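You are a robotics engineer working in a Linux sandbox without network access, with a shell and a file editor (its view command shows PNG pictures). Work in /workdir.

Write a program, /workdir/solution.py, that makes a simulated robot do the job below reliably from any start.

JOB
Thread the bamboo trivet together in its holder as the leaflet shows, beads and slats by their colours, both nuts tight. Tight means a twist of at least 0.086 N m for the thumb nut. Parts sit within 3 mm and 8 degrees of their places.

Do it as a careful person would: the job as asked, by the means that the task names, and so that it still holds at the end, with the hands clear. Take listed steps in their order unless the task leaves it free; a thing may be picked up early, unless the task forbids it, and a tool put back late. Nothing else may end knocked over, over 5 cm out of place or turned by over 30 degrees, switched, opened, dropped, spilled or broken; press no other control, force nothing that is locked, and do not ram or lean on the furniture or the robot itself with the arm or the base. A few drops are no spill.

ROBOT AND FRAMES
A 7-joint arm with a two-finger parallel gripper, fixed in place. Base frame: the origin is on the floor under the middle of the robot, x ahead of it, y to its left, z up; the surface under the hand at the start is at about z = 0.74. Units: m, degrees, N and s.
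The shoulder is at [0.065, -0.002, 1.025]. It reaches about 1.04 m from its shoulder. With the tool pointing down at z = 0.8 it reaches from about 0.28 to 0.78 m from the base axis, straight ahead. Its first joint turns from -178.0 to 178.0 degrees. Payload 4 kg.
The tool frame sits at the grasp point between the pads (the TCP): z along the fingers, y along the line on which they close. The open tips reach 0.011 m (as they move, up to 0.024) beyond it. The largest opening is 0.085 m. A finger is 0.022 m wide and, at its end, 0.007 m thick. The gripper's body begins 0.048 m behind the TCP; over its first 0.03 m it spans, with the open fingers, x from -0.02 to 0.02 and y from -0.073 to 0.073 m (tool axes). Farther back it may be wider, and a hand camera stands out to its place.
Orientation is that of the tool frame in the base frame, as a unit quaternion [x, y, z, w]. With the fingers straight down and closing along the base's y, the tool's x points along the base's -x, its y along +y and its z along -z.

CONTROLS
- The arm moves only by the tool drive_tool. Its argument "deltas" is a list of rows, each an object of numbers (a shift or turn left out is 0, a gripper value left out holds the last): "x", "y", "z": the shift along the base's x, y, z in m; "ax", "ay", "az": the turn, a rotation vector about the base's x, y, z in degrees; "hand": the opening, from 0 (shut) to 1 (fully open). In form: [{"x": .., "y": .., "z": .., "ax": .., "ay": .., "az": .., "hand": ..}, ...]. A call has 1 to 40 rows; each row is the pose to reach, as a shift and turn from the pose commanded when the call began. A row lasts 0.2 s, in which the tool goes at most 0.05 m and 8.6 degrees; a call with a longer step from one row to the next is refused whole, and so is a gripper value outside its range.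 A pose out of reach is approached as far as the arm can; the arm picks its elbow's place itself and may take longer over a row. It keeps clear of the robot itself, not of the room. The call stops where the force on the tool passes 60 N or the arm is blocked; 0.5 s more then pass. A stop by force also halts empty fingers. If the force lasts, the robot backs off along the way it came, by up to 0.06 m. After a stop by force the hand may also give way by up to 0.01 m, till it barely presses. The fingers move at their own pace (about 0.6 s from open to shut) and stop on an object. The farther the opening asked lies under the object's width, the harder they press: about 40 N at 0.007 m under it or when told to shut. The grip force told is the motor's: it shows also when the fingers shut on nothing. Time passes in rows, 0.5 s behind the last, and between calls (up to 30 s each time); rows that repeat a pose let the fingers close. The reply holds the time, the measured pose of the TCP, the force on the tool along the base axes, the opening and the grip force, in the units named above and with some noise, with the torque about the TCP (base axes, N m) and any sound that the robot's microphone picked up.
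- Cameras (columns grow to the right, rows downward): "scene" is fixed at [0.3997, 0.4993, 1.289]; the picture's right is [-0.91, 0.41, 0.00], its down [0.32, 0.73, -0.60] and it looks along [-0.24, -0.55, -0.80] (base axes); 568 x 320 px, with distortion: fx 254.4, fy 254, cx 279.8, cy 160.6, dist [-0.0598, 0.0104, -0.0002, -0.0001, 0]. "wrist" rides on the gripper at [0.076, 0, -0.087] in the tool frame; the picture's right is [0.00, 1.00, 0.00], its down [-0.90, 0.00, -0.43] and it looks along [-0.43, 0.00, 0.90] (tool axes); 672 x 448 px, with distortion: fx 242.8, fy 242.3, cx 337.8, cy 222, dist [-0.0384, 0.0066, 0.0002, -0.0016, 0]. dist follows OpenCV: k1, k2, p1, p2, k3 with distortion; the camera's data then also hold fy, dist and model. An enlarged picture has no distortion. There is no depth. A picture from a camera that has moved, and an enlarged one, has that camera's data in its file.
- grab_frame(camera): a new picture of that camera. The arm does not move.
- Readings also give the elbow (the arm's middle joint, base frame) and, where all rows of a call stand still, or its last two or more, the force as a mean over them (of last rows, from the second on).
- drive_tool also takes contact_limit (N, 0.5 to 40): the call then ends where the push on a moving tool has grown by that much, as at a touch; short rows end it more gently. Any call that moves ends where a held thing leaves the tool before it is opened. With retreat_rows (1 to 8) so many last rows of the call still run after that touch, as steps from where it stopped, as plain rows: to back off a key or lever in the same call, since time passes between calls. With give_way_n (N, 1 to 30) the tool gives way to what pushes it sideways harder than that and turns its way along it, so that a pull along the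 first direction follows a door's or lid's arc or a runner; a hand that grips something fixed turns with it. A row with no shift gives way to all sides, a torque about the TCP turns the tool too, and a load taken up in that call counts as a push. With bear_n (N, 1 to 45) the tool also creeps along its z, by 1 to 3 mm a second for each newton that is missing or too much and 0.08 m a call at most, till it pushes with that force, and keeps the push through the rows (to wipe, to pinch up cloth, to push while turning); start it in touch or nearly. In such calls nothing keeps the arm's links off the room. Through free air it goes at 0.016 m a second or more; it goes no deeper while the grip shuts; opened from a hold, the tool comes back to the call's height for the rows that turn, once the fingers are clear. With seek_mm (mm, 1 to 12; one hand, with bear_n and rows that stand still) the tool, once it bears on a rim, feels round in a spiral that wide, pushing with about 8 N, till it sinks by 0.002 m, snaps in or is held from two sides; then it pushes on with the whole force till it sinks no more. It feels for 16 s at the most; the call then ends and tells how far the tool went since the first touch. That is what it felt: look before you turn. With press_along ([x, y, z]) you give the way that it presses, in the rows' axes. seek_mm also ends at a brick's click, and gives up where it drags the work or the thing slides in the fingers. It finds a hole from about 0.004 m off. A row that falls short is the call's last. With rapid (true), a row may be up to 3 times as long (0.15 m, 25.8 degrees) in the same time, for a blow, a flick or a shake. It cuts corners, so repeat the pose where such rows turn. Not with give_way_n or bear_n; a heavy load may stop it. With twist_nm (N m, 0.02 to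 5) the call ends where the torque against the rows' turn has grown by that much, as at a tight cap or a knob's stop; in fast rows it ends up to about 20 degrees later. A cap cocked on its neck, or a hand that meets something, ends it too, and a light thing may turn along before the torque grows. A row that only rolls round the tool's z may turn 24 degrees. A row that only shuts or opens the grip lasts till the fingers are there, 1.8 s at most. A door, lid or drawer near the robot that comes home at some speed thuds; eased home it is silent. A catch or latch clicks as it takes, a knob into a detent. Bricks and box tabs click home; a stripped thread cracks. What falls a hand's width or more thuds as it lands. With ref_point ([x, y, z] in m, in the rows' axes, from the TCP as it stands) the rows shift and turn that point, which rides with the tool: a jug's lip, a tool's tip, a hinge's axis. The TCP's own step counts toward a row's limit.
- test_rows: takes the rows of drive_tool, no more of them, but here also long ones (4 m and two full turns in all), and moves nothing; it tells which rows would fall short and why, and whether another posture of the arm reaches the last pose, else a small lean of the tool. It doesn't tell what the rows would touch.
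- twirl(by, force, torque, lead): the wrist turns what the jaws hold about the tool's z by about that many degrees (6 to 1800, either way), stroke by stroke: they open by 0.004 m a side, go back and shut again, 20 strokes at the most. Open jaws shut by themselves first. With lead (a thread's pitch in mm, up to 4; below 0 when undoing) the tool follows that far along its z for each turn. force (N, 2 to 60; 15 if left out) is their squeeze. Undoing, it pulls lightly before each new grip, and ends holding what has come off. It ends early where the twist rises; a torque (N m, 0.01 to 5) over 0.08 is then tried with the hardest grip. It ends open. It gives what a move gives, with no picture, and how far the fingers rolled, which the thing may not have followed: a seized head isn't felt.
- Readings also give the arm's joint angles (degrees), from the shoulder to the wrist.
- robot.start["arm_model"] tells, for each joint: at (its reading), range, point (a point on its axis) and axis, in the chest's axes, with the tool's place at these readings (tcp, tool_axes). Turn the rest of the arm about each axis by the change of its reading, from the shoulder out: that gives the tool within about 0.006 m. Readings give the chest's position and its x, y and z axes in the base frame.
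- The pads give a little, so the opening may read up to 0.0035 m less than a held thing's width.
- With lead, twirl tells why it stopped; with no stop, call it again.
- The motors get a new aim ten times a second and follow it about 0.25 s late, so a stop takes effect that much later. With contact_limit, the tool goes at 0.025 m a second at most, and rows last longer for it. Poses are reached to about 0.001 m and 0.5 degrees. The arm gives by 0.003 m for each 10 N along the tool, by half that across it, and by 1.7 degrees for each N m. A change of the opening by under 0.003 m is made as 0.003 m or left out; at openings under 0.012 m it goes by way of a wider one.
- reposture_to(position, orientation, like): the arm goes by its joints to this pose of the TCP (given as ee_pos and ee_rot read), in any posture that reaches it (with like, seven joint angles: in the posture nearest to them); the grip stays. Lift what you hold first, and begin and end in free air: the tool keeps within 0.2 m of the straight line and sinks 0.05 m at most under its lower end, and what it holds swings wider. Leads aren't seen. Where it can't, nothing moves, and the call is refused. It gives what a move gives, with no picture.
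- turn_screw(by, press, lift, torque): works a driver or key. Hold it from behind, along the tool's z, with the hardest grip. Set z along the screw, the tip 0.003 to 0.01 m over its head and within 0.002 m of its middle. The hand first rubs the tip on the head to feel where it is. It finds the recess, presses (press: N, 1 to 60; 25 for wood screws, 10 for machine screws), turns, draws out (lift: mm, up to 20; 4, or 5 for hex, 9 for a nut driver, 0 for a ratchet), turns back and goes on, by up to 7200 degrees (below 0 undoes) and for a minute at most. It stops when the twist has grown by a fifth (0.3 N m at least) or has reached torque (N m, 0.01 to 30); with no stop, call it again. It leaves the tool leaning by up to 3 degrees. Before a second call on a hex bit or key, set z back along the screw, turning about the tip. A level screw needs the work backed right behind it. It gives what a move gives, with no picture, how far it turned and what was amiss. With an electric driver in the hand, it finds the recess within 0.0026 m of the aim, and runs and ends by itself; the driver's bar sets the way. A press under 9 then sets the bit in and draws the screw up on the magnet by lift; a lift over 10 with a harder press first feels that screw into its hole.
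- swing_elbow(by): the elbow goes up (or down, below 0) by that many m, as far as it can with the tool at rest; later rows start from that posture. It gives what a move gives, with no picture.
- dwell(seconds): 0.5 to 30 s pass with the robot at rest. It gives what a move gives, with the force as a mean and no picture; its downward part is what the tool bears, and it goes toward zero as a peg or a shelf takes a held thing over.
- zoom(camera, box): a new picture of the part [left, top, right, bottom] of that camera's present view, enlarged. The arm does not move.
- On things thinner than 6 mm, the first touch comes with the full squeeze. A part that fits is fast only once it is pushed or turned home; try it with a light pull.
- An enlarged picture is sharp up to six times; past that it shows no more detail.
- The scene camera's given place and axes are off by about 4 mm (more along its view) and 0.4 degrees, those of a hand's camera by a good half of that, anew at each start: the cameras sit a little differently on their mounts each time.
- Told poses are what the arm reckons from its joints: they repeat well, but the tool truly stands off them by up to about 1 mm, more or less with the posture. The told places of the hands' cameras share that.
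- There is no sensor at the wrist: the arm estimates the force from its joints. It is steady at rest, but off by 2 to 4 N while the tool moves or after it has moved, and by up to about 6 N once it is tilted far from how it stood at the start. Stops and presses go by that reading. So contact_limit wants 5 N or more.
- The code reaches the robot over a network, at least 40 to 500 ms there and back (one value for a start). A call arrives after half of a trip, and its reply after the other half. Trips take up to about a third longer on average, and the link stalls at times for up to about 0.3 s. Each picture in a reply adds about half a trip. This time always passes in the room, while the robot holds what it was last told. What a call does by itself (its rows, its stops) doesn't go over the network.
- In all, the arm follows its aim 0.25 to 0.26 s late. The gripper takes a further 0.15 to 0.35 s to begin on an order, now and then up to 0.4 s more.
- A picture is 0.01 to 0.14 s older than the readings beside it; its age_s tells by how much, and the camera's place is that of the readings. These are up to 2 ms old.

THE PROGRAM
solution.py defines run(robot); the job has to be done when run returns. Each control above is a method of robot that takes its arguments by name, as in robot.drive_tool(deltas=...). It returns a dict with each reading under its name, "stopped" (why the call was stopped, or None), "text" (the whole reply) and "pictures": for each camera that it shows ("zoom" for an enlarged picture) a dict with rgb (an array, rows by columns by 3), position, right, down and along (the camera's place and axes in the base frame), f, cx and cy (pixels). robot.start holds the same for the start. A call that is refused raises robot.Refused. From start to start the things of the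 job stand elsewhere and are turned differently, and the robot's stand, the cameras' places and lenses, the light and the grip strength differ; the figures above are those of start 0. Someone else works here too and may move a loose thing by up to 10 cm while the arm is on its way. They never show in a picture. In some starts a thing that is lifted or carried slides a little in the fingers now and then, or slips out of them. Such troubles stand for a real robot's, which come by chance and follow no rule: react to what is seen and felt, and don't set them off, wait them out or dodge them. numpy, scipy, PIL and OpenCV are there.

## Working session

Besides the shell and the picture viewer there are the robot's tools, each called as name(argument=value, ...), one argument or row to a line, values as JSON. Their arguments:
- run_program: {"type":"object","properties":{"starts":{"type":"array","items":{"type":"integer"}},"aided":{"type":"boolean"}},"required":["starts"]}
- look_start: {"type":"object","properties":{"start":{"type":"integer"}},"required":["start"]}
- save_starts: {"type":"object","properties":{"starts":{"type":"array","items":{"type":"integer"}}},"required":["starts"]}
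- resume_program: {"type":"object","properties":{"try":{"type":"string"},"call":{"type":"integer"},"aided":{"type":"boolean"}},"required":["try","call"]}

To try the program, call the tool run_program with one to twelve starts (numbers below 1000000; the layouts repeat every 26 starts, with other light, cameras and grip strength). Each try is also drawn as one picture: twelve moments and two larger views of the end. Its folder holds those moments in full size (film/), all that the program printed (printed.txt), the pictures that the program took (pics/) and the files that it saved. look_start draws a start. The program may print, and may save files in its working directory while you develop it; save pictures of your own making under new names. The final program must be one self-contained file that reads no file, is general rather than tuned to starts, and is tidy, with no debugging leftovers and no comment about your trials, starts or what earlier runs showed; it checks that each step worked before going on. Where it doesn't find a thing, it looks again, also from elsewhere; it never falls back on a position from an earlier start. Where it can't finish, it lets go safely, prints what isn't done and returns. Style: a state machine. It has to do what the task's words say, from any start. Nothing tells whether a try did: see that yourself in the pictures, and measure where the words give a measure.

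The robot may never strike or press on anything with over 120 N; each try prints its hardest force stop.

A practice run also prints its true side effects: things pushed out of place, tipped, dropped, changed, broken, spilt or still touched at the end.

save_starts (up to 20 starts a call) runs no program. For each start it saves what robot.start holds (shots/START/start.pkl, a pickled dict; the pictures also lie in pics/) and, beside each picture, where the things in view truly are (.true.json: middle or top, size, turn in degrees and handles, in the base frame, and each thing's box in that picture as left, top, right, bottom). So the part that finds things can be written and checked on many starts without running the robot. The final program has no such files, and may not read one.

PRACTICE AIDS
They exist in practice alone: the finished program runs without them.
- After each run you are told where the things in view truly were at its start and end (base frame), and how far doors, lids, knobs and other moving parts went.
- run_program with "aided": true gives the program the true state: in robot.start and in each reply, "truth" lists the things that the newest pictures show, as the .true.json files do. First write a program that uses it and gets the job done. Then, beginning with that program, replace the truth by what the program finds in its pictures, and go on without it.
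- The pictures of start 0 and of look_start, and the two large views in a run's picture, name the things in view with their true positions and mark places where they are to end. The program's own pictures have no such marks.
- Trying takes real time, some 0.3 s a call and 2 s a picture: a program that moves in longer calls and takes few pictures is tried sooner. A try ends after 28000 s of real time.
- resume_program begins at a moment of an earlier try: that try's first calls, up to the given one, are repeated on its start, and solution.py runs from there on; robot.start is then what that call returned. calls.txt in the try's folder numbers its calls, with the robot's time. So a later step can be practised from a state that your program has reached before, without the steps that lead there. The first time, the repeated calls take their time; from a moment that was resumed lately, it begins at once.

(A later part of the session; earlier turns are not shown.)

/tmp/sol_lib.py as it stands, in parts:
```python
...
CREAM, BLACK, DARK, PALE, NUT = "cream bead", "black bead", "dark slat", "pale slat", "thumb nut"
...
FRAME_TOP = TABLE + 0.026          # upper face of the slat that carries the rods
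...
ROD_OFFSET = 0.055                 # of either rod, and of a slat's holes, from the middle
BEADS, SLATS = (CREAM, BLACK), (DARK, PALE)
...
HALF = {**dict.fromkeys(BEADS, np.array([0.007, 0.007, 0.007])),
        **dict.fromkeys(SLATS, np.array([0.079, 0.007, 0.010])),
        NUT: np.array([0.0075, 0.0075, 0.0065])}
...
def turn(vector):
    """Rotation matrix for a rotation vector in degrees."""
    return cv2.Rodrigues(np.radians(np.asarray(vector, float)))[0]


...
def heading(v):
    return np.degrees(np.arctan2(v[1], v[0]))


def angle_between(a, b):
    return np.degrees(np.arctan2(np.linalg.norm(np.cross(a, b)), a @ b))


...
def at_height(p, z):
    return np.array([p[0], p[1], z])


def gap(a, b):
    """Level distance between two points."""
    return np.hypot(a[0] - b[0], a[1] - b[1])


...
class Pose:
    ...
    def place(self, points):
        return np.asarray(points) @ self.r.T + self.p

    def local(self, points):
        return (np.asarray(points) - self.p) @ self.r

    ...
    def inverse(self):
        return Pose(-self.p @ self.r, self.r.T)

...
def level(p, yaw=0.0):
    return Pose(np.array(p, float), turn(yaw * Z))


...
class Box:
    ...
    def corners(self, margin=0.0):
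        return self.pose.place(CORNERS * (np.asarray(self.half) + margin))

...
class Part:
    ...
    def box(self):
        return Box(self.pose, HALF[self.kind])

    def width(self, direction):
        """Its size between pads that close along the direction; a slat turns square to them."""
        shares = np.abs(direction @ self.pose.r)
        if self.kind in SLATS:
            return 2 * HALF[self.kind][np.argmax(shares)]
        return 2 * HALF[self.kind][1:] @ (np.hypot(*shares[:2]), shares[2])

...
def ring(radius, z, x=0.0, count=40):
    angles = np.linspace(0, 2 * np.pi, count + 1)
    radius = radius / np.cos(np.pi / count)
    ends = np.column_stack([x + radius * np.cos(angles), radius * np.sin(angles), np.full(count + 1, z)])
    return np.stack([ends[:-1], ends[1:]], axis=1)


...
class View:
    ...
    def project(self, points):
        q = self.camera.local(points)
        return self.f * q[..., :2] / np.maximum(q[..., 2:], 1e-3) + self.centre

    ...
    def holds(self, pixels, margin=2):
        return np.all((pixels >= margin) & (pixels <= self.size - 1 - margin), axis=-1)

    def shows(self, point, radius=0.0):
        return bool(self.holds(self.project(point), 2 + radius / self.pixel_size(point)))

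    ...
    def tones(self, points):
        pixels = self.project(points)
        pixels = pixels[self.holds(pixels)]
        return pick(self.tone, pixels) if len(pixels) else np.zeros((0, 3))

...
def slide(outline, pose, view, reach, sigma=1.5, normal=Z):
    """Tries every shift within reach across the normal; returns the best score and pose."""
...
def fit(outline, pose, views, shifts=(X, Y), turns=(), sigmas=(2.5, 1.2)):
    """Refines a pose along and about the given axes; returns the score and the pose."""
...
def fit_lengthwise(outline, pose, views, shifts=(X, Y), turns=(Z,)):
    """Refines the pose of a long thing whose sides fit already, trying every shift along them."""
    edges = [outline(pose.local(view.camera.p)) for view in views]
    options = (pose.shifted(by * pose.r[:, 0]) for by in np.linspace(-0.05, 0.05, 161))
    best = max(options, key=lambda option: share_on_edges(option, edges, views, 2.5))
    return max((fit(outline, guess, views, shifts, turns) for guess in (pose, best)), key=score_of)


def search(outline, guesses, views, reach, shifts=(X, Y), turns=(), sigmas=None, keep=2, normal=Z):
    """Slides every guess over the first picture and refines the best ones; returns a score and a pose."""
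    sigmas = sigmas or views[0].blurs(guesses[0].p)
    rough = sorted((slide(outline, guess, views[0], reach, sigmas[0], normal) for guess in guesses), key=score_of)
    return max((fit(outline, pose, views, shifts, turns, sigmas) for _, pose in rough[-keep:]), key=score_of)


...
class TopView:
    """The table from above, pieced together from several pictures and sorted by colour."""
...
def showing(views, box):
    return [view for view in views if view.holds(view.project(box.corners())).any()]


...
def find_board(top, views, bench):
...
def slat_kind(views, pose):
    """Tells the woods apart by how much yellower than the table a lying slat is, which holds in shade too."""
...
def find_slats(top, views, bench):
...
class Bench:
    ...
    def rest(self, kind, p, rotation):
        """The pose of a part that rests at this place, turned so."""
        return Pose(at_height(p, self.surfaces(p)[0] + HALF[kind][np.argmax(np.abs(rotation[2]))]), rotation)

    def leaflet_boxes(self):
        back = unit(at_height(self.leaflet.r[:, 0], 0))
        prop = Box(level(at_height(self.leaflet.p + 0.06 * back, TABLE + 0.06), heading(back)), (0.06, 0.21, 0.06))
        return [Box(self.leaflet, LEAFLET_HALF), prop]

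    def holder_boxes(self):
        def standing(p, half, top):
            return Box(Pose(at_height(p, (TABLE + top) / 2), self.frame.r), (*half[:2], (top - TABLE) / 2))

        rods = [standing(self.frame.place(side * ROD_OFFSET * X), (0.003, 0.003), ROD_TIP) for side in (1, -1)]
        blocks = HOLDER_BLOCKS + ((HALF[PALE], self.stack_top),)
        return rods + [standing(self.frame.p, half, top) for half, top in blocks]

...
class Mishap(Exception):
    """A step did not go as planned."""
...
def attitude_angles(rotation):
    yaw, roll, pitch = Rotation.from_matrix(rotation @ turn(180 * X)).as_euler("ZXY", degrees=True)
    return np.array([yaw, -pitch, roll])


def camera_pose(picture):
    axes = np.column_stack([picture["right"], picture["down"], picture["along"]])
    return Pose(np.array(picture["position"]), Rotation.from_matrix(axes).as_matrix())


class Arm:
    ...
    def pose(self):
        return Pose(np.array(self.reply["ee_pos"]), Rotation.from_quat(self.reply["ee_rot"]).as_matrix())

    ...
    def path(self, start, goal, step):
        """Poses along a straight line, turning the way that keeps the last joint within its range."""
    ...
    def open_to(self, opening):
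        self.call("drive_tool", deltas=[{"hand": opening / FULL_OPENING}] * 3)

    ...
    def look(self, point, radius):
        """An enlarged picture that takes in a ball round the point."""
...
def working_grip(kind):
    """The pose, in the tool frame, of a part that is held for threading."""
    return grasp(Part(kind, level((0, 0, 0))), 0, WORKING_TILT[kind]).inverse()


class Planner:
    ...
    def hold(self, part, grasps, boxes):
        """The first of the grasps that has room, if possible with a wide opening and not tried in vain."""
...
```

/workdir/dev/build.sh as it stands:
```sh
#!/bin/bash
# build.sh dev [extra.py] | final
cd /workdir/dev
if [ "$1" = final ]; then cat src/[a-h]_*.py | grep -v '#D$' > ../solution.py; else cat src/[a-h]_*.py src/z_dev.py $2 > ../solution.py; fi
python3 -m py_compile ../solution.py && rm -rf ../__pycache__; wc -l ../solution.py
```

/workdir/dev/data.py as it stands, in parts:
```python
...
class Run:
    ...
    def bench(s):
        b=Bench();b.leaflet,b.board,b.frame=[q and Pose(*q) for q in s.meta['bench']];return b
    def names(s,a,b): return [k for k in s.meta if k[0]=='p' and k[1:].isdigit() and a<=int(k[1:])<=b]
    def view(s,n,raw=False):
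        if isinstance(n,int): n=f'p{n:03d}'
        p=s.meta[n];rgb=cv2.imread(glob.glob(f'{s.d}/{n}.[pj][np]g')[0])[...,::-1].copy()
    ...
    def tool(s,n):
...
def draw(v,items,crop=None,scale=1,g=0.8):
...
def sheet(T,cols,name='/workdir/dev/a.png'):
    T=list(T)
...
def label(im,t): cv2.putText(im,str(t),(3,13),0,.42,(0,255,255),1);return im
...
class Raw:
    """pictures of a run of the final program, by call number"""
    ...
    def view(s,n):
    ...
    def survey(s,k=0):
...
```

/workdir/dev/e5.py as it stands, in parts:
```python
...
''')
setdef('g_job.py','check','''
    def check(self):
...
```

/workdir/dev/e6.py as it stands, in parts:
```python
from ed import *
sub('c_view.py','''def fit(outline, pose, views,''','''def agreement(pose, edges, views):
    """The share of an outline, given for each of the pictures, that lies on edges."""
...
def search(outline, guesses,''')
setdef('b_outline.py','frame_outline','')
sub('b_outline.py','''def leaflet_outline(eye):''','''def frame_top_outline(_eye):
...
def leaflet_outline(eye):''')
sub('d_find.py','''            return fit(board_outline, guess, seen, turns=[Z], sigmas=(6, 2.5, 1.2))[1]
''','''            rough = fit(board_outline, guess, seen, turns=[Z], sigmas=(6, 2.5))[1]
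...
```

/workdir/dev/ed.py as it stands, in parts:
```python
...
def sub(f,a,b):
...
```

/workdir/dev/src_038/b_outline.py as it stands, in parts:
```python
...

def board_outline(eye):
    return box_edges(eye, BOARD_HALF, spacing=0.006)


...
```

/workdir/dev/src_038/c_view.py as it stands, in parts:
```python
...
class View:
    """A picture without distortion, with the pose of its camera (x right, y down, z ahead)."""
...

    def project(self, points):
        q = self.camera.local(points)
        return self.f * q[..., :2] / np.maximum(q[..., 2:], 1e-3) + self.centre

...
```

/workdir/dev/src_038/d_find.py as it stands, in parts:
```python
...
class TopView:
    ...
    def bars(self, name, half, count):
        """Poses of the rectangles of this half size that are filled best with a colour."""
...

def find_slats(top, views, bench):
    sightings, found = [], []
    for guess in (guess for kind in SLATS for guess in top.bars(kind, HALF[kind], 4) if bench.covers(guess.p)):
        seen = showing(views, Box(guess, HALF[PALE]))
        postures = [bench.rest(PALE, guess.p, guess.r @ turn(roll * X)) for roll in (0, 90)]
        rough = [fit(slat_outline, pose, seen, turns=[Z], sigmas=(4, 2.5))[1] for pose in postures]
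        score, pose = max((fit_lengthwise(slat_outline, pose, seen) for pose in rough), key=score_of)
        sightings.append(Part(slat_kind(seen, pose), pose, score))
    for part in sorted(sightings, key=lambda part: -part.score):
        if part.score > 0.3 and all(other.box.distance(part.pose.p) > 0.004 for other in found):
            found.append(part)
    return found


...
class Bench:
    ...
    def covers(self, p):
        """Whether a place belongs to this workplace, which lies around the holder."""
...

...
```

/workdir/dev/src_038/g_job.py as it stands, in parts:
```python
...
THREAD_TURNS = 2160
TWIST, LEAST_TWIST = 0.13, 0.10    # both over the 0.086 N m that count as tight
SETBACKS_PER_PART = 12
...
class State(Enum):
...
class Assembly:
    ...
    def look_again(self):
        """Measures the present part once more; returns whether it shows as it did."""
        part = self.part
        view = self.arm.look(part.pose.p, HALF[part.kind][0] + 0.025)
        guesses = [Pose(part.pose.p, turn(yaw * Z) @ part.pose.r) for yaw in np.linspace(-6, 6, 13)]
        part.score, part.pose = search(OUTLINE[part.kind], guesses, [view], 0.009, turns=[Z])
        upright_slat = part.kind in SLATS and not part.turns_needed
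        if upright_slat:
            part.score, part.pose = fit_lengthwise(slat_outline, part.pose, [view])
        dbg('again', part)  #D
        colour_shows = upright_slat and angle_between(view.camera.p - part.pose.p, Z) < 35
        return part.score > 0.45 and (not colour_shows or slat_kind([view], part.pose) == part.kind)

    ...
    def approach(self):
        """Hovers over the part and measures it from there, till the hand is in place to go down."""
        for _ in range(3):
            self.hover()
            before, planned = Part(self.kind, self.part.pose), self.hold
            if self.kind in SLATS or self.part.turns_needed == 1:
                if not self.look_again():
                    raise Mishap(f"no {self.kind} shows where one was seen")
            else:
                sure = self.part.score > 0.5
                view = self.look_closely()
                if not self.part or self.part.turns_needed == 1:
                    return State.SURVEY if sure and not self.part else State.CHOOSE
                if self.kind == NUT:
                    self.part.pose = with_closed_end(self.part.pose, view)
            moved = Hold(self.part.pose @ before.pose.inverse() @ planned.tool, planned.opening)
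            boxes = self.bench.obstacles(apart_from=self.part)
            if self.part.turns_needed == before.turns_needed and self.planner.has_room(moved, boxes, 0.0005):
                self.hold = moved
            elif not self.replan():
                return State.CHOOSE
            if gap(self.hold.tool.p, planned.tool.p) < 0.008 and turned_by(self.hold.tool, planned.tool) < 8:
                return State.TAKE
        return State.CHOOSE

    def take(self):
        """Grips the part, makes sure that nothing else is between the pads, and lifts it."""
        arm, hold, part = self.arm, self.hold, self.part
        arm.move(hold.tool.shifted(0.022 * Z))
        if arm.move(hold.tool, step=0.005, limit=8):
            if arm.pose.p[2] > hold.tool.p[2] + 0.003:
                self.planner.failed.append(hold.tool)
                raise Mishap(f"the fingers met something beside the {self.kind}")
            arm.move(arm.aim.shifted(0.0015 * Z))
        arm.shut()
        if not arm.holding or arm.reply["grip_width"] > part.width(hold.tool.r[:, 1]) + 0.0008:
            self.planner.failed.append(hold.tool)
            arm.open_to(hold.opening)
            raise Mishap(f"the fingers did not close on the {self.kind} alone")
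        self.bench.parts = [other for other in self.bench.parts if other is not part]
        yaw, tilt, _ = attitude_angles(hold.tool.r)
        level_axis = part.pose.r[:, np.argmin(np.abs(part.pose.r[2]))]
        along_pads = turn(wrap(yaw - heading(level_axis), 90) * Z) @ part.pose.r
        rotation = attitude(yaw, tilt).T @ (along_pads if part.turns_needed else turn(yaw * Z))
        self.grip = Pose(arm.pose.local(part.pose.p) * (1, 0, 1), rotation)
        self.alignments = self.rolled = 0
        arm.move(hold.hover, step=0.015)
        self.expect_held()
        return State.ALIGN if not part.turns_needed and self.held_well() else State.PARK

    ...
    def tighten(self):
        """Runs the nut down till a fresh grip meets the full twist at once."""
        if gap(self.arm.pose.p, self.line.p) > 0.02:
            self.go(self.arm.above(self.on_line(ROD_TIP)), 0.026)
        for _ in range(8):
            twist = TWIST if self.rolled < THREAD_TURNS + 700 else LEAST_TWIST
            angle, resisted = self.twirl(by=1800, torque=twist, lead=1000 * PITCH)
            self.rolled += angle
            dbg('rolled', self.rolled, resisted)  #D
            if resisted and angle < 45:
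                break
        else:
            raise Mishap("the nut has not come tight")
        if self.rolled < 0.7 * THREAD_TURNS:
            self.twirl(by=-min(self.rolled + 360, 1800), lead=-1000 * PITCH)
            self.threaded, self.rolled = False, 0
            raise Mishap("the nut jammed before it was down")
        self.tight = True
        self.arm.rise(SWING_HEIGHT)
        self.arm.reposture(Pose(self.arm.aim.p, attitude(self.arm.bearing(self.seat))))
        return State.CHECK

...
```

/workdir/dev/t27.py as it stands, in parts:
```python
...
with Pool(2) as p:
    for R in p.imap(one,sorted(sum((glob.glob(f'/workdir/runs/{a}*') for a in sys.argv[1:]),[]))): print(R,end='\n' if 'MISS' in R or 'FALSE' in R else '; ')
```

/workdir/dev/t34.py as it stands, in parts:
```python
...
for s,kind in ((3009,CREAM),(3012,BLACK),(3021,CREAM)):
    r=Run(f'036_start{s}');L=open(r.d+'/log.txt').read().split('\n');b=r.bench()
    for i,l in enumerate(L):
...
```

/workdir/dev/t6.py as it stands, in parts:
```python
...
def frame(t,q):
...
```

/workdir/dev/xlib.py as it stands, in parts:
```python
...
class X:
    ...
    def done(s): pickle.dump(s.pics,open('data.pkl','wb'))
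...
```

```bash
cd /workdir/dev; ./build.sh final; grep -o "fingers rolled.*" ../runs/040_start5218/printed.txt; cat > t39.py <<'E'
"""slat posture: outline scores of both postures and darkness of the holes, over many surveys"""
from data import *
from multiprocessing import Pool
cv2.setNumThreads(1)
def holes(pose,views):
    out=[]
    for v in views:
        for s in (1,-1):
            p=pose.place((s*ROD_OFFSET,0,.010))
            if not v.shows(p,.01): continue
            sc,q=slide(lambda e:ring(.0031,0,count=20),Pose(p,pose.r),v,.003,1.2)
            mid=np.median(v.tones(q.place(ring(.0012,0,count=8).mean(axis=1)))[:,0])
            face=np.median(v.tones(q.place(ring(.005,0,count=16).mean(axis=1)))[:,0])
            out.append((round(sc,2),round(float(face-mid),2),int(angle_between(v.camera.p-p,Z))))
    return out
def surveys(d):
    if os.path.exists(d+'/log.txt'):
        r=Run(d);b=r.bench();N=sorted(r.names(0,99999),key=lambda k:int(k[1:]))
        for w in [i for i,k in enumerate(N) if 'dist' in r.meta[k]]:
            K=N[w+1:w+17];T={(t['name'],tuple(t['centre'])):t for k in K for t in r.meta[k]['truth'] or [] if t['name'] in SLATS}
            if any(t['centre'][2]<.7485 for t in T.values()): yield w,b,[r.view(k) for k in K],list(T.values())
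    else:
        r=Raw(d)
        for k in range(min(2,len(r.wides))):
            b,views=r.survey(k)
            if b.frame: yield k,b,views,None
def one(d):
    R=[]
    try:
      for k,b,views,T in list(zip(range(3),surveys(d))) and [x[1] for x in zip(range(3),surveys(d))]:
        top=TopView(views,b.leaflet_boxes()+b.holder_boxes());b.board=find_board(top,views,b) or b.board
        for p in find_slats(top,views,b):
            seen=showing(views,p.box);g=level(p.pose.p,heading(p.pose.r[:,0]))
            rough=[fit(slat_outline,b.rest(PALE,g.p,g.r@turn(roll*X)),seen,turns=[Z],sigmas=(4,2.5))[1] for roll in (0,90)]
            F=[fit_lengthwise(slat_outline,q,seen) for q in rough]
            t=T and min(T,key=lambda t:gap(t['centre'],p.pose.p))
            side=bool(t and gap(t['centre'],p.pose.p)<.02 and t['centre'][2]<.7485)
            R.append((d[14:],k,p.kind,p.pose.p.round(3).tolist(),side,p.turns_needed,round(F[0][0],2),round(F[1][0],2),holes(F[0][1],seen)))
    except Exception as e: print(d,repr(e))
    return R
with Pool(2) as p: R=sum(p.map(one,sorted(sum((glob.glob(f'/workdir/runs/{a}*') for a in sys.argv[1:]),[])),1),[])
pickle.dump(R,open('posture.pkl','wb'));print(len(R))
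for r in R:
    if r[4] or r[5] or r[6]-r[7]<.08: print(*r)
E
time timeout 560 python3 t39.py 038 033 036 028
```

```text
1602 ../solution.py
fingers rolled: 144.0 | strokes: 3 | stopped: the twist at the wrist rose to the torque asked for
fingers rolled: 22.0 | strokes: 2 | stopped: the twist at the wrist rose to the torque asked for
fingers rolled: 50.0 | strokes: 2 | stopped: the twist at the wrist rose to the torque asked for
fingers rolled: 171.0 | strokes: 4 | stopped: the twist at the wrist rose to the torque asked for
fingers rolled: 59.0 | strokes: 2 | stopped: the twist at the wrist rose to the torque asked for
fingers rolled: 171.0 | strokes: 4 | stopped: the twist at the wrist rose to the torque asked for
fingers rolled: 50.0 | strokes: 2 | stopped: the twist at the wrist rose to the torque asked for
199
028_start28 108 pale slat [0.747, -0.392, 0.747] True 2 0.32 0.88 [(0.22, -0.0, 15), (0.22, -0.02, 9)]
028_start30 79 pale slat [0.582, -0.357, 0.747] True 2 0.44 0.85 [(0.22, -0.0, 2), (0.28, -0.0, 2), (0.22, -0.01, 14)]
028_start51 73 pale slat [0.656, -0.307, 0.747] True 2 0.46 0.85 [(0.17, 0.03, 6), (0.16, -0.0, 12), (0.2, 0.0, 12), (0.27, 0.0, 22)]
033_start2085 0 dark slat [0.59, -0.431, 0.747] False 2 0.81 0.83 [(0.9, 0.95, 5), (0.9, 0.65, 8), (1.02, 0.79, 21)]
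033_start2085 0 dark slat [0.731, -0.209, 0.75] False 0 0.73 0.69 [(0.99, 0.93, 35), (0.99, 1.09, 30), (0.98, 1.02, 19)]
033_start2086 0 dark slat [0.713, -0.305, 0.75] False 0 0.72 0.64 [(1.0, 0.81, 13), (1.01, 0.81, 18)]
033_start2086 1 pale slat [0.556, -0.464, 0.747] False 2 0.37 0.86 [(0.19, 0.01, 19), (0.14, -0.0, 15), (0.25, 0.0, 27)]
033_start2086 1 dark slat [0.712, -0.306, 0.75] False 0 0.83 0.77 [(0.91, 0.77, 8), (0.93, 0.83, 20)]
033_start2088 0 dark slat [0.437, -0.338, 0.75] False 0 0.79 0.73 [(1.06, 1.13, 16), (0.91, 1.22, 3), (0.89, 1.24, 3)]
033_start2088 0 dark slat [0.646, -0.276, 0.75] False 0 0.63 0.57 [(1.07, 1.2, 22), (1.01, 0.78, 10), (1.07, 0.98, 21)]
033_start2089 0 pale slat [0.451, -0.395, 0.75] False 0 0.89 0.88 [(0.97, 1.05, 8), (0.98, 1.13, 7)]
033_start2089 0 dark slat [0.601, -0.385, 0.75] False 0 0.59 0.58 [(0.98, 0.74, 11), (0.21, 0.93, 18), (0.28, 0.68, 16)]
033_start2089 0 pale slat [0.627, -0.188, 0.747] False 2 0.39 0.52 [(1.06, 0.92, 35), (0.79, 0.99, 33), (0.23, -0.03, 32), (0.21, 0.0, 21), (0.19, -0.11, 34)]
033_start2089 1 dark slat [0.607, -0.386, 0.75] False 0 0.62 0.54 [(0.51, 1.1, 1), (0.6, 0.63, 13), (1.06, 0.72, 24)]
033_start2089 1 pale slat [0.629, -0.181, 0.75] False 0 0.45 0.45 [(0.23, -0.12, 37), (0.54, 1.38, 25), (1.07, 1.18, 15)]
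033_start2090 0 dark slat [0.674, -0.488, 0.75] False 0 0.65 0.6 [(0.93, 0.65, 12), (0.95, 0.69, 14), (0.96, 0.86, 21)]
033_start2090 0 dark slat [0.628, -0.315, 0.75] False 0 0.57 0.56 [(0.96, 1.12, 18), (0.76, 1.01, 5), (0.94, 0.96, 24), (0.94, 0.93, 20)]
033_start2092 1 pale slat [0.638, -0.398, 0.75] False 0 0.88 0.83 [(0.95, 1.62, 5), (0.96, 1.46, 5), (1.05, 1.15, 15)]
033_start2093 0 dark slat [0.621, -0.34, 0.75] False 0 0.56 0.52 [(0.29, 0.99, 15), (0.25, 0.58, 5), (0.25, 0.57, 5), (1.0, 1.04, 22), (1.0, 0.81, 17), (1.03, 0.85, 17)]
033_start2095 0 dark slat [0.612, -0.476, 0.747] False 2 0.62 0.64 [(0.38, 1.18, 7), (0.68, 0.85, 17), (1.03, 0.81, 17), (1.07, 0.84, 23)]
033_start2096 0 dark slat [0.593, -0.361, 0.75] False 0 0.69 0.62 [(0.98, 0.91, 18), (0.96, 0.77, 15)]
033_start2096 0 pale slat [0.679, -0.438, 0.75] False 0 0.55 0.59 [(0.81, 1.71, 1), (0.92, 1.04, 12), (0.92, 1.2, 22)]
033_start2097 1 dark slat [0.634, -0.442, 0.75] False 0 0.87 0.79 [(0.94, 0.82, 7), (1.06, 0.87, 20)]
036_start3003 81 dark slat [0.638, -0.344, 0.747] True 2 0.48 0.78 [(0.22, 0.02, 36), (0.25, 0.02, 28), (0.16, 0.01, 17)]
036_start3003 112 pale slat [0.471, -0.345, 0.75] False 0 0.89 0.85 [(0.89, 1.59, 5), (1.08, 1.06, 18)]
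036_start3003 112 dark slat [0.638, -0.344, 0.747] True 2 0.46 0.87 [(0.18, -0.0, 7), (0.21, -0.02, 18), (0.18, -0.0, 17), (0.19, 0.02, 25)]
036_start3003 140 dark slat [0.638, -0.344, 0.747] True 2 0.35 0.91 [(0.29, -0.01, 14), (0.18, 0.01, 1), (0.27, 0.02, 1), (0.23, -0.01, 23), (0.28, 0.01, 21), (0.22, 0.0, 21)]
036_start3006 81 dark slat [0.496, -0.357, 0.747] True 2 0.35 0.88 [(0.33, 0.03, 16), (0.19, -0.01, 27), (0.25, -0.0, 22)]
036_start3006 112 dark slat [0.496, -0.357, 0.747] True 2 0.47 0.88 [(0.31, 0.02, 18), (0.17, 0.02, 7)]
036_start3006 140 dark slat [0.496, -0.357, 0.747] True 2 0.48 0.95 [(0.18, 0.01, 5), (0.2, 0.01, 11), (0.14, 0.01, 5)]
036_start3009 81 dark slat [0.664, -0.241, 0.747] True 2 0.3 0.82 [(0.3, -0.01, 33), (0.21, -0.02, 31), (0.26, 0.01, 36), (0.22, 0.0, 31)]
036_start3009 112 dark slat [0.664, -0.241, 0.747] True 2 0.51 0.95 [(0.2, -0.0, 6), (0.25, 0.01, 13), (0.29, -0.01, 13)]
036_start3009 140 dark slat [0.664, -0.241, 0.747] True 2 0.56 0.72 [(0.23, 0.0, 22), (0.16, 0.02, 20), (0.25, -0.01, 24)]
036_start3012 204 pale slat [0.268, -0.377, 0.747] True 2 0.45 0.83 [(0.25, 0.01, 40), (0.16, -0.01, 29), (0.17, -0.0, 19)]
036_start3012 222 pale slat [0.268, -0.376, 0.747] True 2 0.63 0.89 [(0.2, -0.04, 32)]
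036_start3018 75 dark slat [0.638, -0.579, 0.747] True 2 0.44 0.76 [(0.16, -0.02, 8), (0.18, 0.0, 8), (0.15, 0.01, 15)]
036_start3018 108 dark slat [0.639, -0.58, 0.747] True 2 0.37 0.88 [(0.2, 0.01, 31), (0.15, 0.0, 34)]
036_start3018 136 dark slat [0.639, -0.579, 0.747] True 2 0.36 0.85 [(0.15, 0.01, 15), (0.23, 0.02, 28), (0.18, -0.01, 25), (0.2, 0.0, 32)]
036_start3021 353 pale slat [0.753, -0.378, 0.747] True 2 0.39 0.8 [(0.19, 0.01, 41), (0.18, 0.0, 31), (0.27, -0.01, 24)]
036_start3024 186 pale slat [0.507, -0.529, 0.747] True 2 0.53 0.91 [(0.17, 0.01, 4), (0.19, -0.03, 15)]
036_start3024 269 dark slat [0.659, -0.282, 0.747] True 2 0.31 0.77 [(0.21, 0.01, 21), (0.23, 0.0, 10), (0.27, 0.0, 20)]
036_start3024 347 pale slat [0.859, -0.533, 0.747] True 2 0.47 0.82 [(0.24, 0.01, 36), (0.16, -0.0, 28)]
038_start5201 1 dark slat [0.652, -0.386, 0.747] False 2 0.81 0.82 [(0.92, 1.04, 5), (0.91, 0.99, 5), (1.05, 0.71, 14)]
038_start5203 0 dark slat [0.642, -0.298, 0.747] False 2 0.54 0.61 [(1.02, 1.13, 20), (0.89, 0.88, 7), (0.98, 1.12, 28), (1.01, 0.88, 20)]
038_start5203 1 dark slat [0.642, -0.292, 0.75] False 0 0.88 0.81 [(1.02, 0.8, 14), (0.81, 1.25, 2)]
038_start5206 1 dark slat [0.713, -0.31, 0.75] False 0 0.87 0.83 [(0.92, 0.86, 7), (1.01, 0.88, 20)]
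038_start5208 0 dark slat [0.437, -0.347, 0.747] False 2 0.57 0.73 [(0.18, -0.02, 15), (0.19, -0.05, 2), (0.2, -0.0, 2)]
038_start5212 0 dark slat [0.643, -0.4, 0.747] False 2 0.38 0.48 [(0.17, 0.35, 7), (0.12, 0.29, 7), (0.07, 0.0, 21)]
038_start5212 1 pale slat [0.637, -0.399, 0.75] False 0 0.77 0.76 [(0.93, 1.59, 4), (0.96, 1.59, 4), (1.07, 1.07, 14)]
038_start5214 0 pale slat [0.461, -0.176, 0.75] False 0 0.63 0.57 [(0.93, 1.14, 31), (0.97, 1.42, 32), (0.96, 1.33, 21)]
038_start5217 0 dark slat [0.636, -0.443, 0.75] False 0 0.55 0.71 [(0.85, 1.09, 3), (0.98, 0.73, 13), (0.98, 0.87, 20), (0.96, 0.76, 22)]
038_start5217 1 pale slat [0.372, -0.41, 0.75] False 0 0.82 0.75 [(0.85, 1.25, 6), (0.88, 1.21, 18)]
038_start5217 1 dark slat [0.638, -0.443, 0.75] False 0 0.77 0.75 [(0.87, 0.79, 7), (0.96, 0.77, 20)]
038_start5218 1 dark slat [0.671, -0.346, 0.75] False 0 0.84 0.76 [(0.96, 0.65, 12), (0.95, 0.59, 9)]
real	6m16.456s
user	12m1.261s
sys	0m6.104s
```

```bash
cd /workdir/dev; cat > t40.py <<'E'
from data import *
T=[]
for d,k,xy in (('038_start5208',0,(.437,-.347)),('038_start5212',0,(.643,-.4)),('033_start2089',0,(.627,-.188))):
    r=Raw(d);b,views=r.survey(k);top=TopView(views,b.leaflet_boxes()+b.holder_boxes());b.board=find_board(top,views,b)
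    p=min(find_slats(top,views,b),key=lambda p:gap(p.pose.p,xy));seen=showing(views,p.box)
    print(d,p.kind,p.turns_needed,p.pose.p.round(3).tolist(),len(seen),hasattr(r,'pads') and r.pads)
    seen=sorted(seen,key=lambda v:-v.holds(v.project(p.box.corners())).sum())
    row=[label(draw(v,[(slat_outline,p.pose)],crop=(400,400),scale=1.2),d) for v in seen[:3]]
    T+=row+[row[0]*0]*(3-len(row))
sheet(T,3)
E
python3 t40.py
```

```text
038_start5208 dark slat 2 [0.437, -0.347, 0.747] 3 0.9806664539747906
038_start5212 dark slat 2 [0.643, -0.4, 0.747] 4 False
033_start2089 pale slat 2 [0.627, -0.188, 0.747] 4 False
```

View /workdir/dev/a.png

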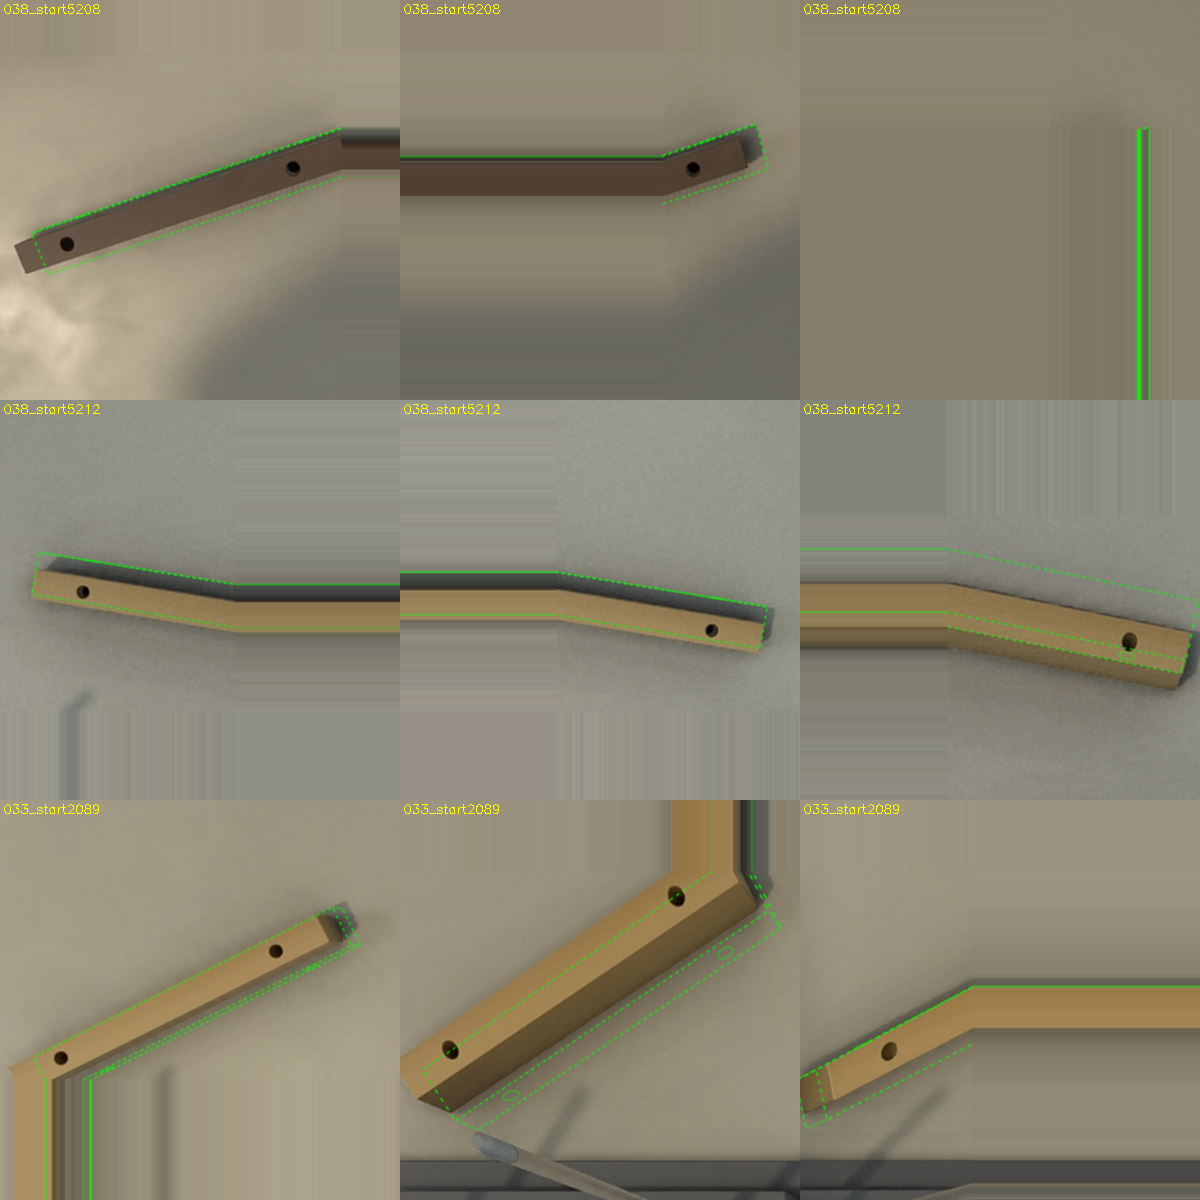

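save_starts(
  starts=[5200,5203,5206,5212,5214,5217,5220,5222,2085,2086,2088,2089,2090,2091,2093,2094,2095,2096,2097],
)

```text
shots/5200: start.pkl, pics/000_scene.true.json, pics/000_wrist.true.json
shots/5203: start.pkl, pics/000_scene.true.json, pics/000_wrist.true.json
shots/5206: start.pkl, pics/000_scene.true.json, pics/000_wrist.true.json
shots/5212: start.pkl, pics/000_scene.true.json, pics/000_wrist.true.json
shots/5214: start.pkl, pics/000_scene.true.json, pics/000_wrist.true.json
shots/5217: start.pkl, pics/000_scene.true.json, pics/000_wrist.true.json
shots/5220: start.pkl, pics/000_scene.true.json, pics/000_wrist.true.json
shots/5222: start.pkl, pics/000_scene.true.json, pics/000_wrist.true.json
shots/2085: start.pkl, pics/000_scene.true.json, pics/000_wrist.true.json
shots/2086: start.pkl, pics/000_scene.true.json, pics/000_wrist.true.json
shots/2088: start.pkl, pics/000_scene.true.json, pics/000_wrist.true.json
shots/2089: start.pkl, pics/000_scene.true.json, pics/000_wrist.true.json
shots/2090: start.pkl, pics/000_scene.true.json, pics/000_wrist.true.json
shots/2091: start.pkl, pics/000_scene.true.json, pics/000_wrist.true.json
shots/2093: start.pkl, pics/000_scene.true.json, pics/000_wrist.true.json
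shots/2094: start.pkl, pics/000_scene.true.json, pics/000_wrist.true.json
shots/2095: start.pkl, pics/000_scene.true.json, pics/000_wrist.true.json
shots/2096: start.pkl, pics/000_scene.true.json, pics/000_wrist.true.json
shots/2097: start.pkl, pics/000_scene.true.json, pics/000_wrist.true.json
```

```bash
cd /workdir/dev; python3 - <<'E'
from data import *
for d,n in (('038_start5211',389),('038_start5208',269),('038_start5201',230),('038_start5201',220),('038_start5201',228)):
    r=Raw(d);v=r.view(n);out=[]
    for x in (-.2,-.1,-.03,0,.03,.1,.2):
        c=int(v.centre[0]+x*v.f)
        if not 0<=c<v.size[0]: continue
        col=cv2.GaussianBlur(v.tone[:,c,0][:,None],(0,0),1)[:,0];lo=int(v.centre[1]+.4*v.f);g=np.diff(col)[max(lo,0):]
        if len(g): out.append(round((max(lo,0)+np.argmin(g)-v.centre[1])/v.f,3))
    print(d,n,out)
    if n==230:
        t=v.camera@r.err.inverse()@r.arm.mount.inverse();q=v.camera.local((t@working_grip(PALE)).place([(-.079,0,.01),(-.055,0,.01)]));print('held end/hole',(q[:,1]/q[:,2]).round(3).tolist())
E
```

```text
038_start5211 389 [np.float64(0.441), np.float64(0.609), np.float64(0.62), np.float64(0.629), np.float64(0.638), np.float64(0.626), np.float64(0.609)]
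038_start5208 269 [np.float64(0.447), np.float64(0.625), np.float64(0.569), np.float64(0.577), np.float64(0.549), np.float64(0.64), np.float64(0.628)]
038_start5201 230 [np.float64(0.58), np.float64(0.637), np.float64(0.657), np.float64(0.664), np.float64(0.66), np.float64(0.64), np.float64(0.46)]
held end/hole [0.635, 0.531]
038_start5201 220 [np.float64(0.459), np.float64(0.637), np.float64(0.657), np.float64(0.663), np.float64(0.66), np.float64(0.639), np.float64(0.66)]
038_start5201 228 [np.float64(0.577), np.float64(0.636), np.float64(0.657), np.float64(0.515), np.float64(0.657), np.float64(0.636), np.float64(0.464)]
```

```bash
cd /workdir/dev; python3 - <<'E'
from ed import *
sub('b_outline.py','''def board_outline(eye):''','''def hole_outline(_eye):
    return ring(0.0031, 0.0, count=20)


def board_outline(eye):''')
sub('d_find.py','''def find_slats(top, views, bench):
    sightings, found = [], []
    for guess in (guess for kind in SLATS for guess in top.bars(kind, HALF[kind], 4) if bench.covers(guess.p)):
        seen = showing(views, Box(guess, HALF[PALE]))
        postures = [bench.rest(PALE, guess.p, guess.r @ turn(roll * X)) for roll in (0, 90)]
        rough = [fit(slat_outline, pose, seen, turns=[Z], sigmas=(4, 2.5))[1] for pose in postures]
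        score, pose = max((fit_lengthwise(slat_outline, pose, seen) for pose in rough), key=score_of)
''','''def slat_by_holes(views, guess):
    """The pose of a slat that lies near the guess with both holes showing on top, or None."""
    matches = [max((slide(hole_outline, level(place), view, 0.025, 1.2) for view in views), key=score_of)
               for place in guess.place(np.outer((1, -1), ROD_OFFSET * X) + HALF[PALE] * Z)]
    a, b = (hole.p for _, hole in matches)
    if min(map(score_of, matches)) < 0.7 or abs(gap(a, b) - 2 * ROD_OFFSET) > 0.006:
        return None
    return level(at_height((a + b) / 2, guess.p[2]), heading(a - b))


def find_slats(top, views, bench):
    """The lying slats. Holes on top count for more than the outline, which a shadow can widen."""
    sightings, found = [], []
    for guess in (guess for kind in SLATS for guess in top.bars(kind, HALF[kind], 4) if bench.covers(guess.p)):
        seen = showing(views, Box(guess, HALF[PALE]))
        postures = [bench.rest(PALE, guess.p, guess.r @ turn(roll * X)) for roll in (0, 90)]
        rough = [fit(slat_outline, pose, seen, turns=[Z], sigmas=(4, 2.5))[1] for pose in postures]
        fits = [fit_lengthwise(slat_outline, pose, seen) for pose in rough]
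        upright = slat_by_holes(seen, postures[0])
        if upright:
            fits.append((0.3 + fit(slat_outline, upright, seen, turns=[Z])[0], upright))
        score, pose = max(fits, key=score_of)
''')
sub('c_view.py','''    def project(self, points):''','''    def without_palm(self):
        """The picture without its lower part, which the gripper's body fills."""
        return View(self.rgb[:int(self.centre[1] + 0.58 * self.f)], self.camera, self.f, self.centre)

    def project(self, points):''')
sub('g_job.py','''view = self.arm.look(part.pose.p, HALF[part.kind][0] + 0.025)''','''view = self.arm.look(part.pose.p, HALF[part.kind][0] + 0.025).without_palm()''')
sub('g_job.py','''                return State.TAKE
        return State.CHOOSE
''','''                return State.TAKE
        self.planner.failed.append(self.hold.tool)
        return State.CHOOSE
''')
sub('g_job.py','''        if not arm.holding or arm.reply["grip_width"] > part.width(hold.tool.r[:, 1]) + 0.0008:
            self.planner.failed.append(hold.tool)
            arm.open_to(hold.opening)
            raise Mishap(f"the fingers did not close on the {self.kind} alone")
''','''        excess = arm.reply["grip_width"] - part.width(hold.tool.r[:, 1])
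        if not arm.holding or excess > 0.0008 or (self.kind in SLATS and excess < -0.0048):
            self.planner.failed.append(hold.tool)
            arm.open_to(hold.opening)
            raise Mishap(f"the fingers did not close to the {self.kind}'s width")
''')
sub('g_job.py','''"""Grips the part, makes sure that nothing else is between the pads, and lifts it."""''','''"""Grips the part, makes sure by the opening that it is held alone and as it was seen, and lifts it."""''')
sub('g_job.py','''        for _ in range(8):
            twist = TWIST if self.rolled < THREAD_TURNS + 700 else LEAST_TWIST
''','''        for twist in TWISTS:
''')
sub('g_job.py','''TWIST, LEAST_TWIST = 0.13, 0.10    # both over the 0.086 N m that count as tight''','''TWISTS = 5 * (0.13,) + 4 * (0.11,)   # all over the 0.086 N m that count as tight; the less for pads that slip''')
E
cat > t41.py <<'E'
"""slats in surveys against the truth: posture, place and kind"""
from data import *
from multiprocessing import Pool
cv2.setNumThreads(1)
K=pickle.load(open('known.pkl','rb'))
def surveys(d):
    if os.path.exists(d+'/log.txt'):
        r=Run(d);b=r.bench();N=sorted(r.names(0,99999),key=lambda k:int(k[1:]))
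        for w in [i for i,k in enumerate(N) if 'dist' in r.meta[k]]:
            Q=N[w+1:w+17];T={(t['name'],tuple(t['centre'])):t for k in Q for t in r.meta[k]['truth'] or [] if t['name'] in SLATS}
            if any(t['centre'][2]<.7485 for t in T.values()): yield w,b,[r.view(k) for k in Q],list(T.values())
    else:
        r=Raw(d);yield (0,*r.survey(0),[t for t in K[r.n%26] if t['name'] in SLATS])
def one(d):
    R=[]
    for _,(k,b,views,T) in zip(range(4),surveys(d)):
        b.stack_top=max([FRAME_TOP]+[t['centre'][2]+.024 for t in T if gap(t['centre'],b.frame.p)<.01])
        top=TopView(views,b.leaflet_boxes()+b.holder_boxes());b.board=find_board(top,views,b) or b.board
        P=find_slats(top,views,b)
        for p in P:
            t=min(T,key=lambda t:gap(t['centre'],p.pose.p));e=gap(t['centre'],p.pose.p)*1000;side=t['centre'][2]<.7485
            R.append((e,side,p.score))
            if e>4.5 or side!=(p.turns_needed==2) or p.kind!=t['name'] or (not side and p.score<.8): print(d[14:],k,p.kind,t['name'],t['centre'],p.turns_needed,round(e,1),round(p.score,2),flush=True)
        for t in T:
            if t['centre'][2]<.76 and not any(gap(t['centre'],p.pose.p)<.02 for p in P): print(d[14:],k,'MISS',t['name'],t['centre'])
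    return R
with Pool(2) as p: R=np.array(sum(p.map(one,sorted(sum((glob.glob(f'/workdir/runs/{a}*') for a in sys.argv[1:]),[])),1),[]))
print(len(R),'on side',R[:,1].sum(),'error mm',np.percentile(R[:,0],(50,90,99)))
E
time timeout 570 python3 t41.py 038 033 036 028 030
```

```text
033_start2091 0 pale slat pale slat [0.785, -0.507, 0.75] 0 4.5 1.14
036_start3009 168 dark slat dark slat [0.664, -0.24, 0.747] 2 5.2 0.51
038_start5201 0 pale slat pale slat [0.697, -0.568, 0.75] 0 4.8 1.16
036_start3012 186 MISS pale slat [0.267, -0.376, 0.747]
036_start3012 276 MISS pale slat [0.267, -0.376, 0.747]
038_start5203 0 pale slat pale slat [0.752, -0.431, 0.75] 0 7.1 1.21
038_start5203 0 pale slat pale slat [0.379, -0.438, 0.75] 0 5.4 1.16
038_start5203 0 dark slat dark slat [0.643, -0.297, 0.75] 0 6.8 1.11
038_start5203 0 dark slat dark slat [0.597, -0.53, 0.75] 0 6.7 1.07
038_start5217 0 pale slat pale slat [0.739, -0.333, 0.75] 0 4.7 1.19
217 on side 28.0 error mm [1.93 3.73 6.5 ]
real	4m36.186s
user	8m58.822s
sys	0m3.273s
```

```bash
cd /workdir/dev; cat > t42.py <<'E'
"""hover pictures of slats, with and without the palm"""
from data import *
from multiprocessing import Pool
cv2.setNumThreads(1)
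K=pickle.load(open('known.pkl','rb'))
def again(pose,view,up):
    s,p=search(slat_outline,[Pose(pose.p,turn(y*Z)@pose.r) for y in np.linspace(-6,6,13)],[view],.009,turns=[Z])
    return fit_lengthwise(slat_outline,p,[view]) if up else (s,p)
def one(d):
    r=Raw(d);R=[];rng=np.random.default_rng(1);done={}
    if not hasattr(r,'arm'): return R
    for n in r.zooms:
        j=json.load(open(f'{d}/pics/{n+1:03d}_zoom.json'));t=camera_pose(j)@r.arm.mount.inverse()
        if t.p[2]>.825: continue
        T=min((q for q in K[r.n%26] if q['name'] in SLATS),key=lambda q:gap(q['centre'],t.p))
        if gap(T['centre'],t.p)>.035 or done.get(id(T),0)>=2: continue
        done[id(T)]=done.get(id(T),0)+1
        v=r.view(n);true=level(T['centre'],T['yaw']);prior=level(true.p+rng.normal(0,.002,3)*(1,1,0),T['yaw']+rng.normal(0,1))
        o=[]
        for w in (v,v.without_palm()):
            s,p=again(prior,w,True);o+=[s,gap(p.p,true.p)*1000,slat_kind([w],p)==T['name']]
        R.append(o)
        if o[1]>4 or o[4]>4 or o[3]<.6 or not o[5]: print(d[14:],n,T['name'],attitude_angles(t.r).round(0),np.array(o),flush=True)
    return R
with Pool(2) as p: R=np.array(sum(p.map(one,sorted(sum((glob.glob(f'/workdir/runs/{a}*') for a in sys.argv[1:]),[])),1),[]))
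print(len(R),np.median(R,0))
E
time timeout 570 python3 t42.py 038 033 030
python3 - <<'E'
import glob,re,collections,numpy as np
W=collections.defaultdict(list)
for f in glob.glob('/workdir/runs/0[23]*/log.txt'):
    st=None;t=None
    for l in open(f):
        if l.startswith('chosen'): t=re.search(r'<(\w+ \w+) .*? t(\d)',l).groups()
        if l.startswith('STATE'): st=l.split()[1];got=0
        m=re.search(r' w ([\d.]+) ([\d.]+)',l)
        if st=='TAKE' and m and float(m[2])>5 and not got and t and 'slat' in t[0]: got=1;W[t[1]].append(float(m[1]))
for k,v in W.items(): print(k,len(v),np.percentile(v,(0,5,50,95,100)))
E
```

```text
030_start1056 342 dark slat [-36.   0.   0.] [ 0.21 22.93  1.    0.15 19.08  1.  ]
030_start1059 185 pale slat [-135.   -0.    0.] [ 0.2  42.86  0.    0.21 43.02  0.  ]
033_start2086 194 pale slat [-20.  52.   0.] [ 0.72 27.16  1.    0.97  0.95  1.  ]
033_start2089 99 dark slat [-82.  -0.   0.] [ 0.13 36.13  1.    0.15 33.35  1.  ]
033_start2090 100 dark slat [-76.  -0.   0.] [ 0.19 60.54  1.    0.19 63.55  1.  ]
033_start2090 145 dark slat [-56.  -0.   0.] [ 0.23 14.46  1.    0.24 14.43  1.  ]
033_start2095 99 dark slat [-104.   -0.   -0.] [ 0.8  55.14  1.    0.8  55.14  1.  ]
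033_start2096 348 dark slat [-36.  -0.  -0.] [ 0.12 41.99  1.    0.08 57.66  1.  ]
038_start5206 242 pale slat [-20.  52.   0.] [ 0.73 28.64  1.    1.    3.98  1.  ]
038_start5211 389 pale slat [-61.  52.  -0.] [ 0.74 30.55  1.    1.01  2.94  1.  ]
038_start5222 287 dark slat [-84.   0.  -0.] [0.26 7.3  1.   0.26 7.28 1.  ]
147 [0.95 1.58 1.   0.97 1.58 1.  ]
0 273 [0.0139 0.0139 0.014  0.0141 0.0144]
2 16 [0.0199   0.019975 0.02     0.02035  0.0208  ]
1 12 [0.0139   0.013955 0.014    0.014    0.014   ]
real	0m37.526s
user	1m8.632s
sys	0m1.189s
```

```bash
cd /workdir/dev; grep -n "without_palm\|slat_by_holes\|TWISTS" src/*.py | cut -c1-150; ./build.sh dev
```

```text
src/c_view.py:33:    def without_palm(self):
src/d_find.py:90:def slat_by_holes(views, guess):
src/d_find.py:108:        upright = slat_by_holes(seen, postures[0])
src/g_job.py:13:TWISTS = 5 * (0.13,) + 4 * (0.11,)   # all over the 0.086 N m that count as tight; the less for pads that slip
src/g_job.py:167:        view = self.arm.look(part.pose.p, HALF[part.kind][0] + 0.025).without_palm()
src/g_job.py:421:        for twist in TWISTS:
1687 ../solution.py
```

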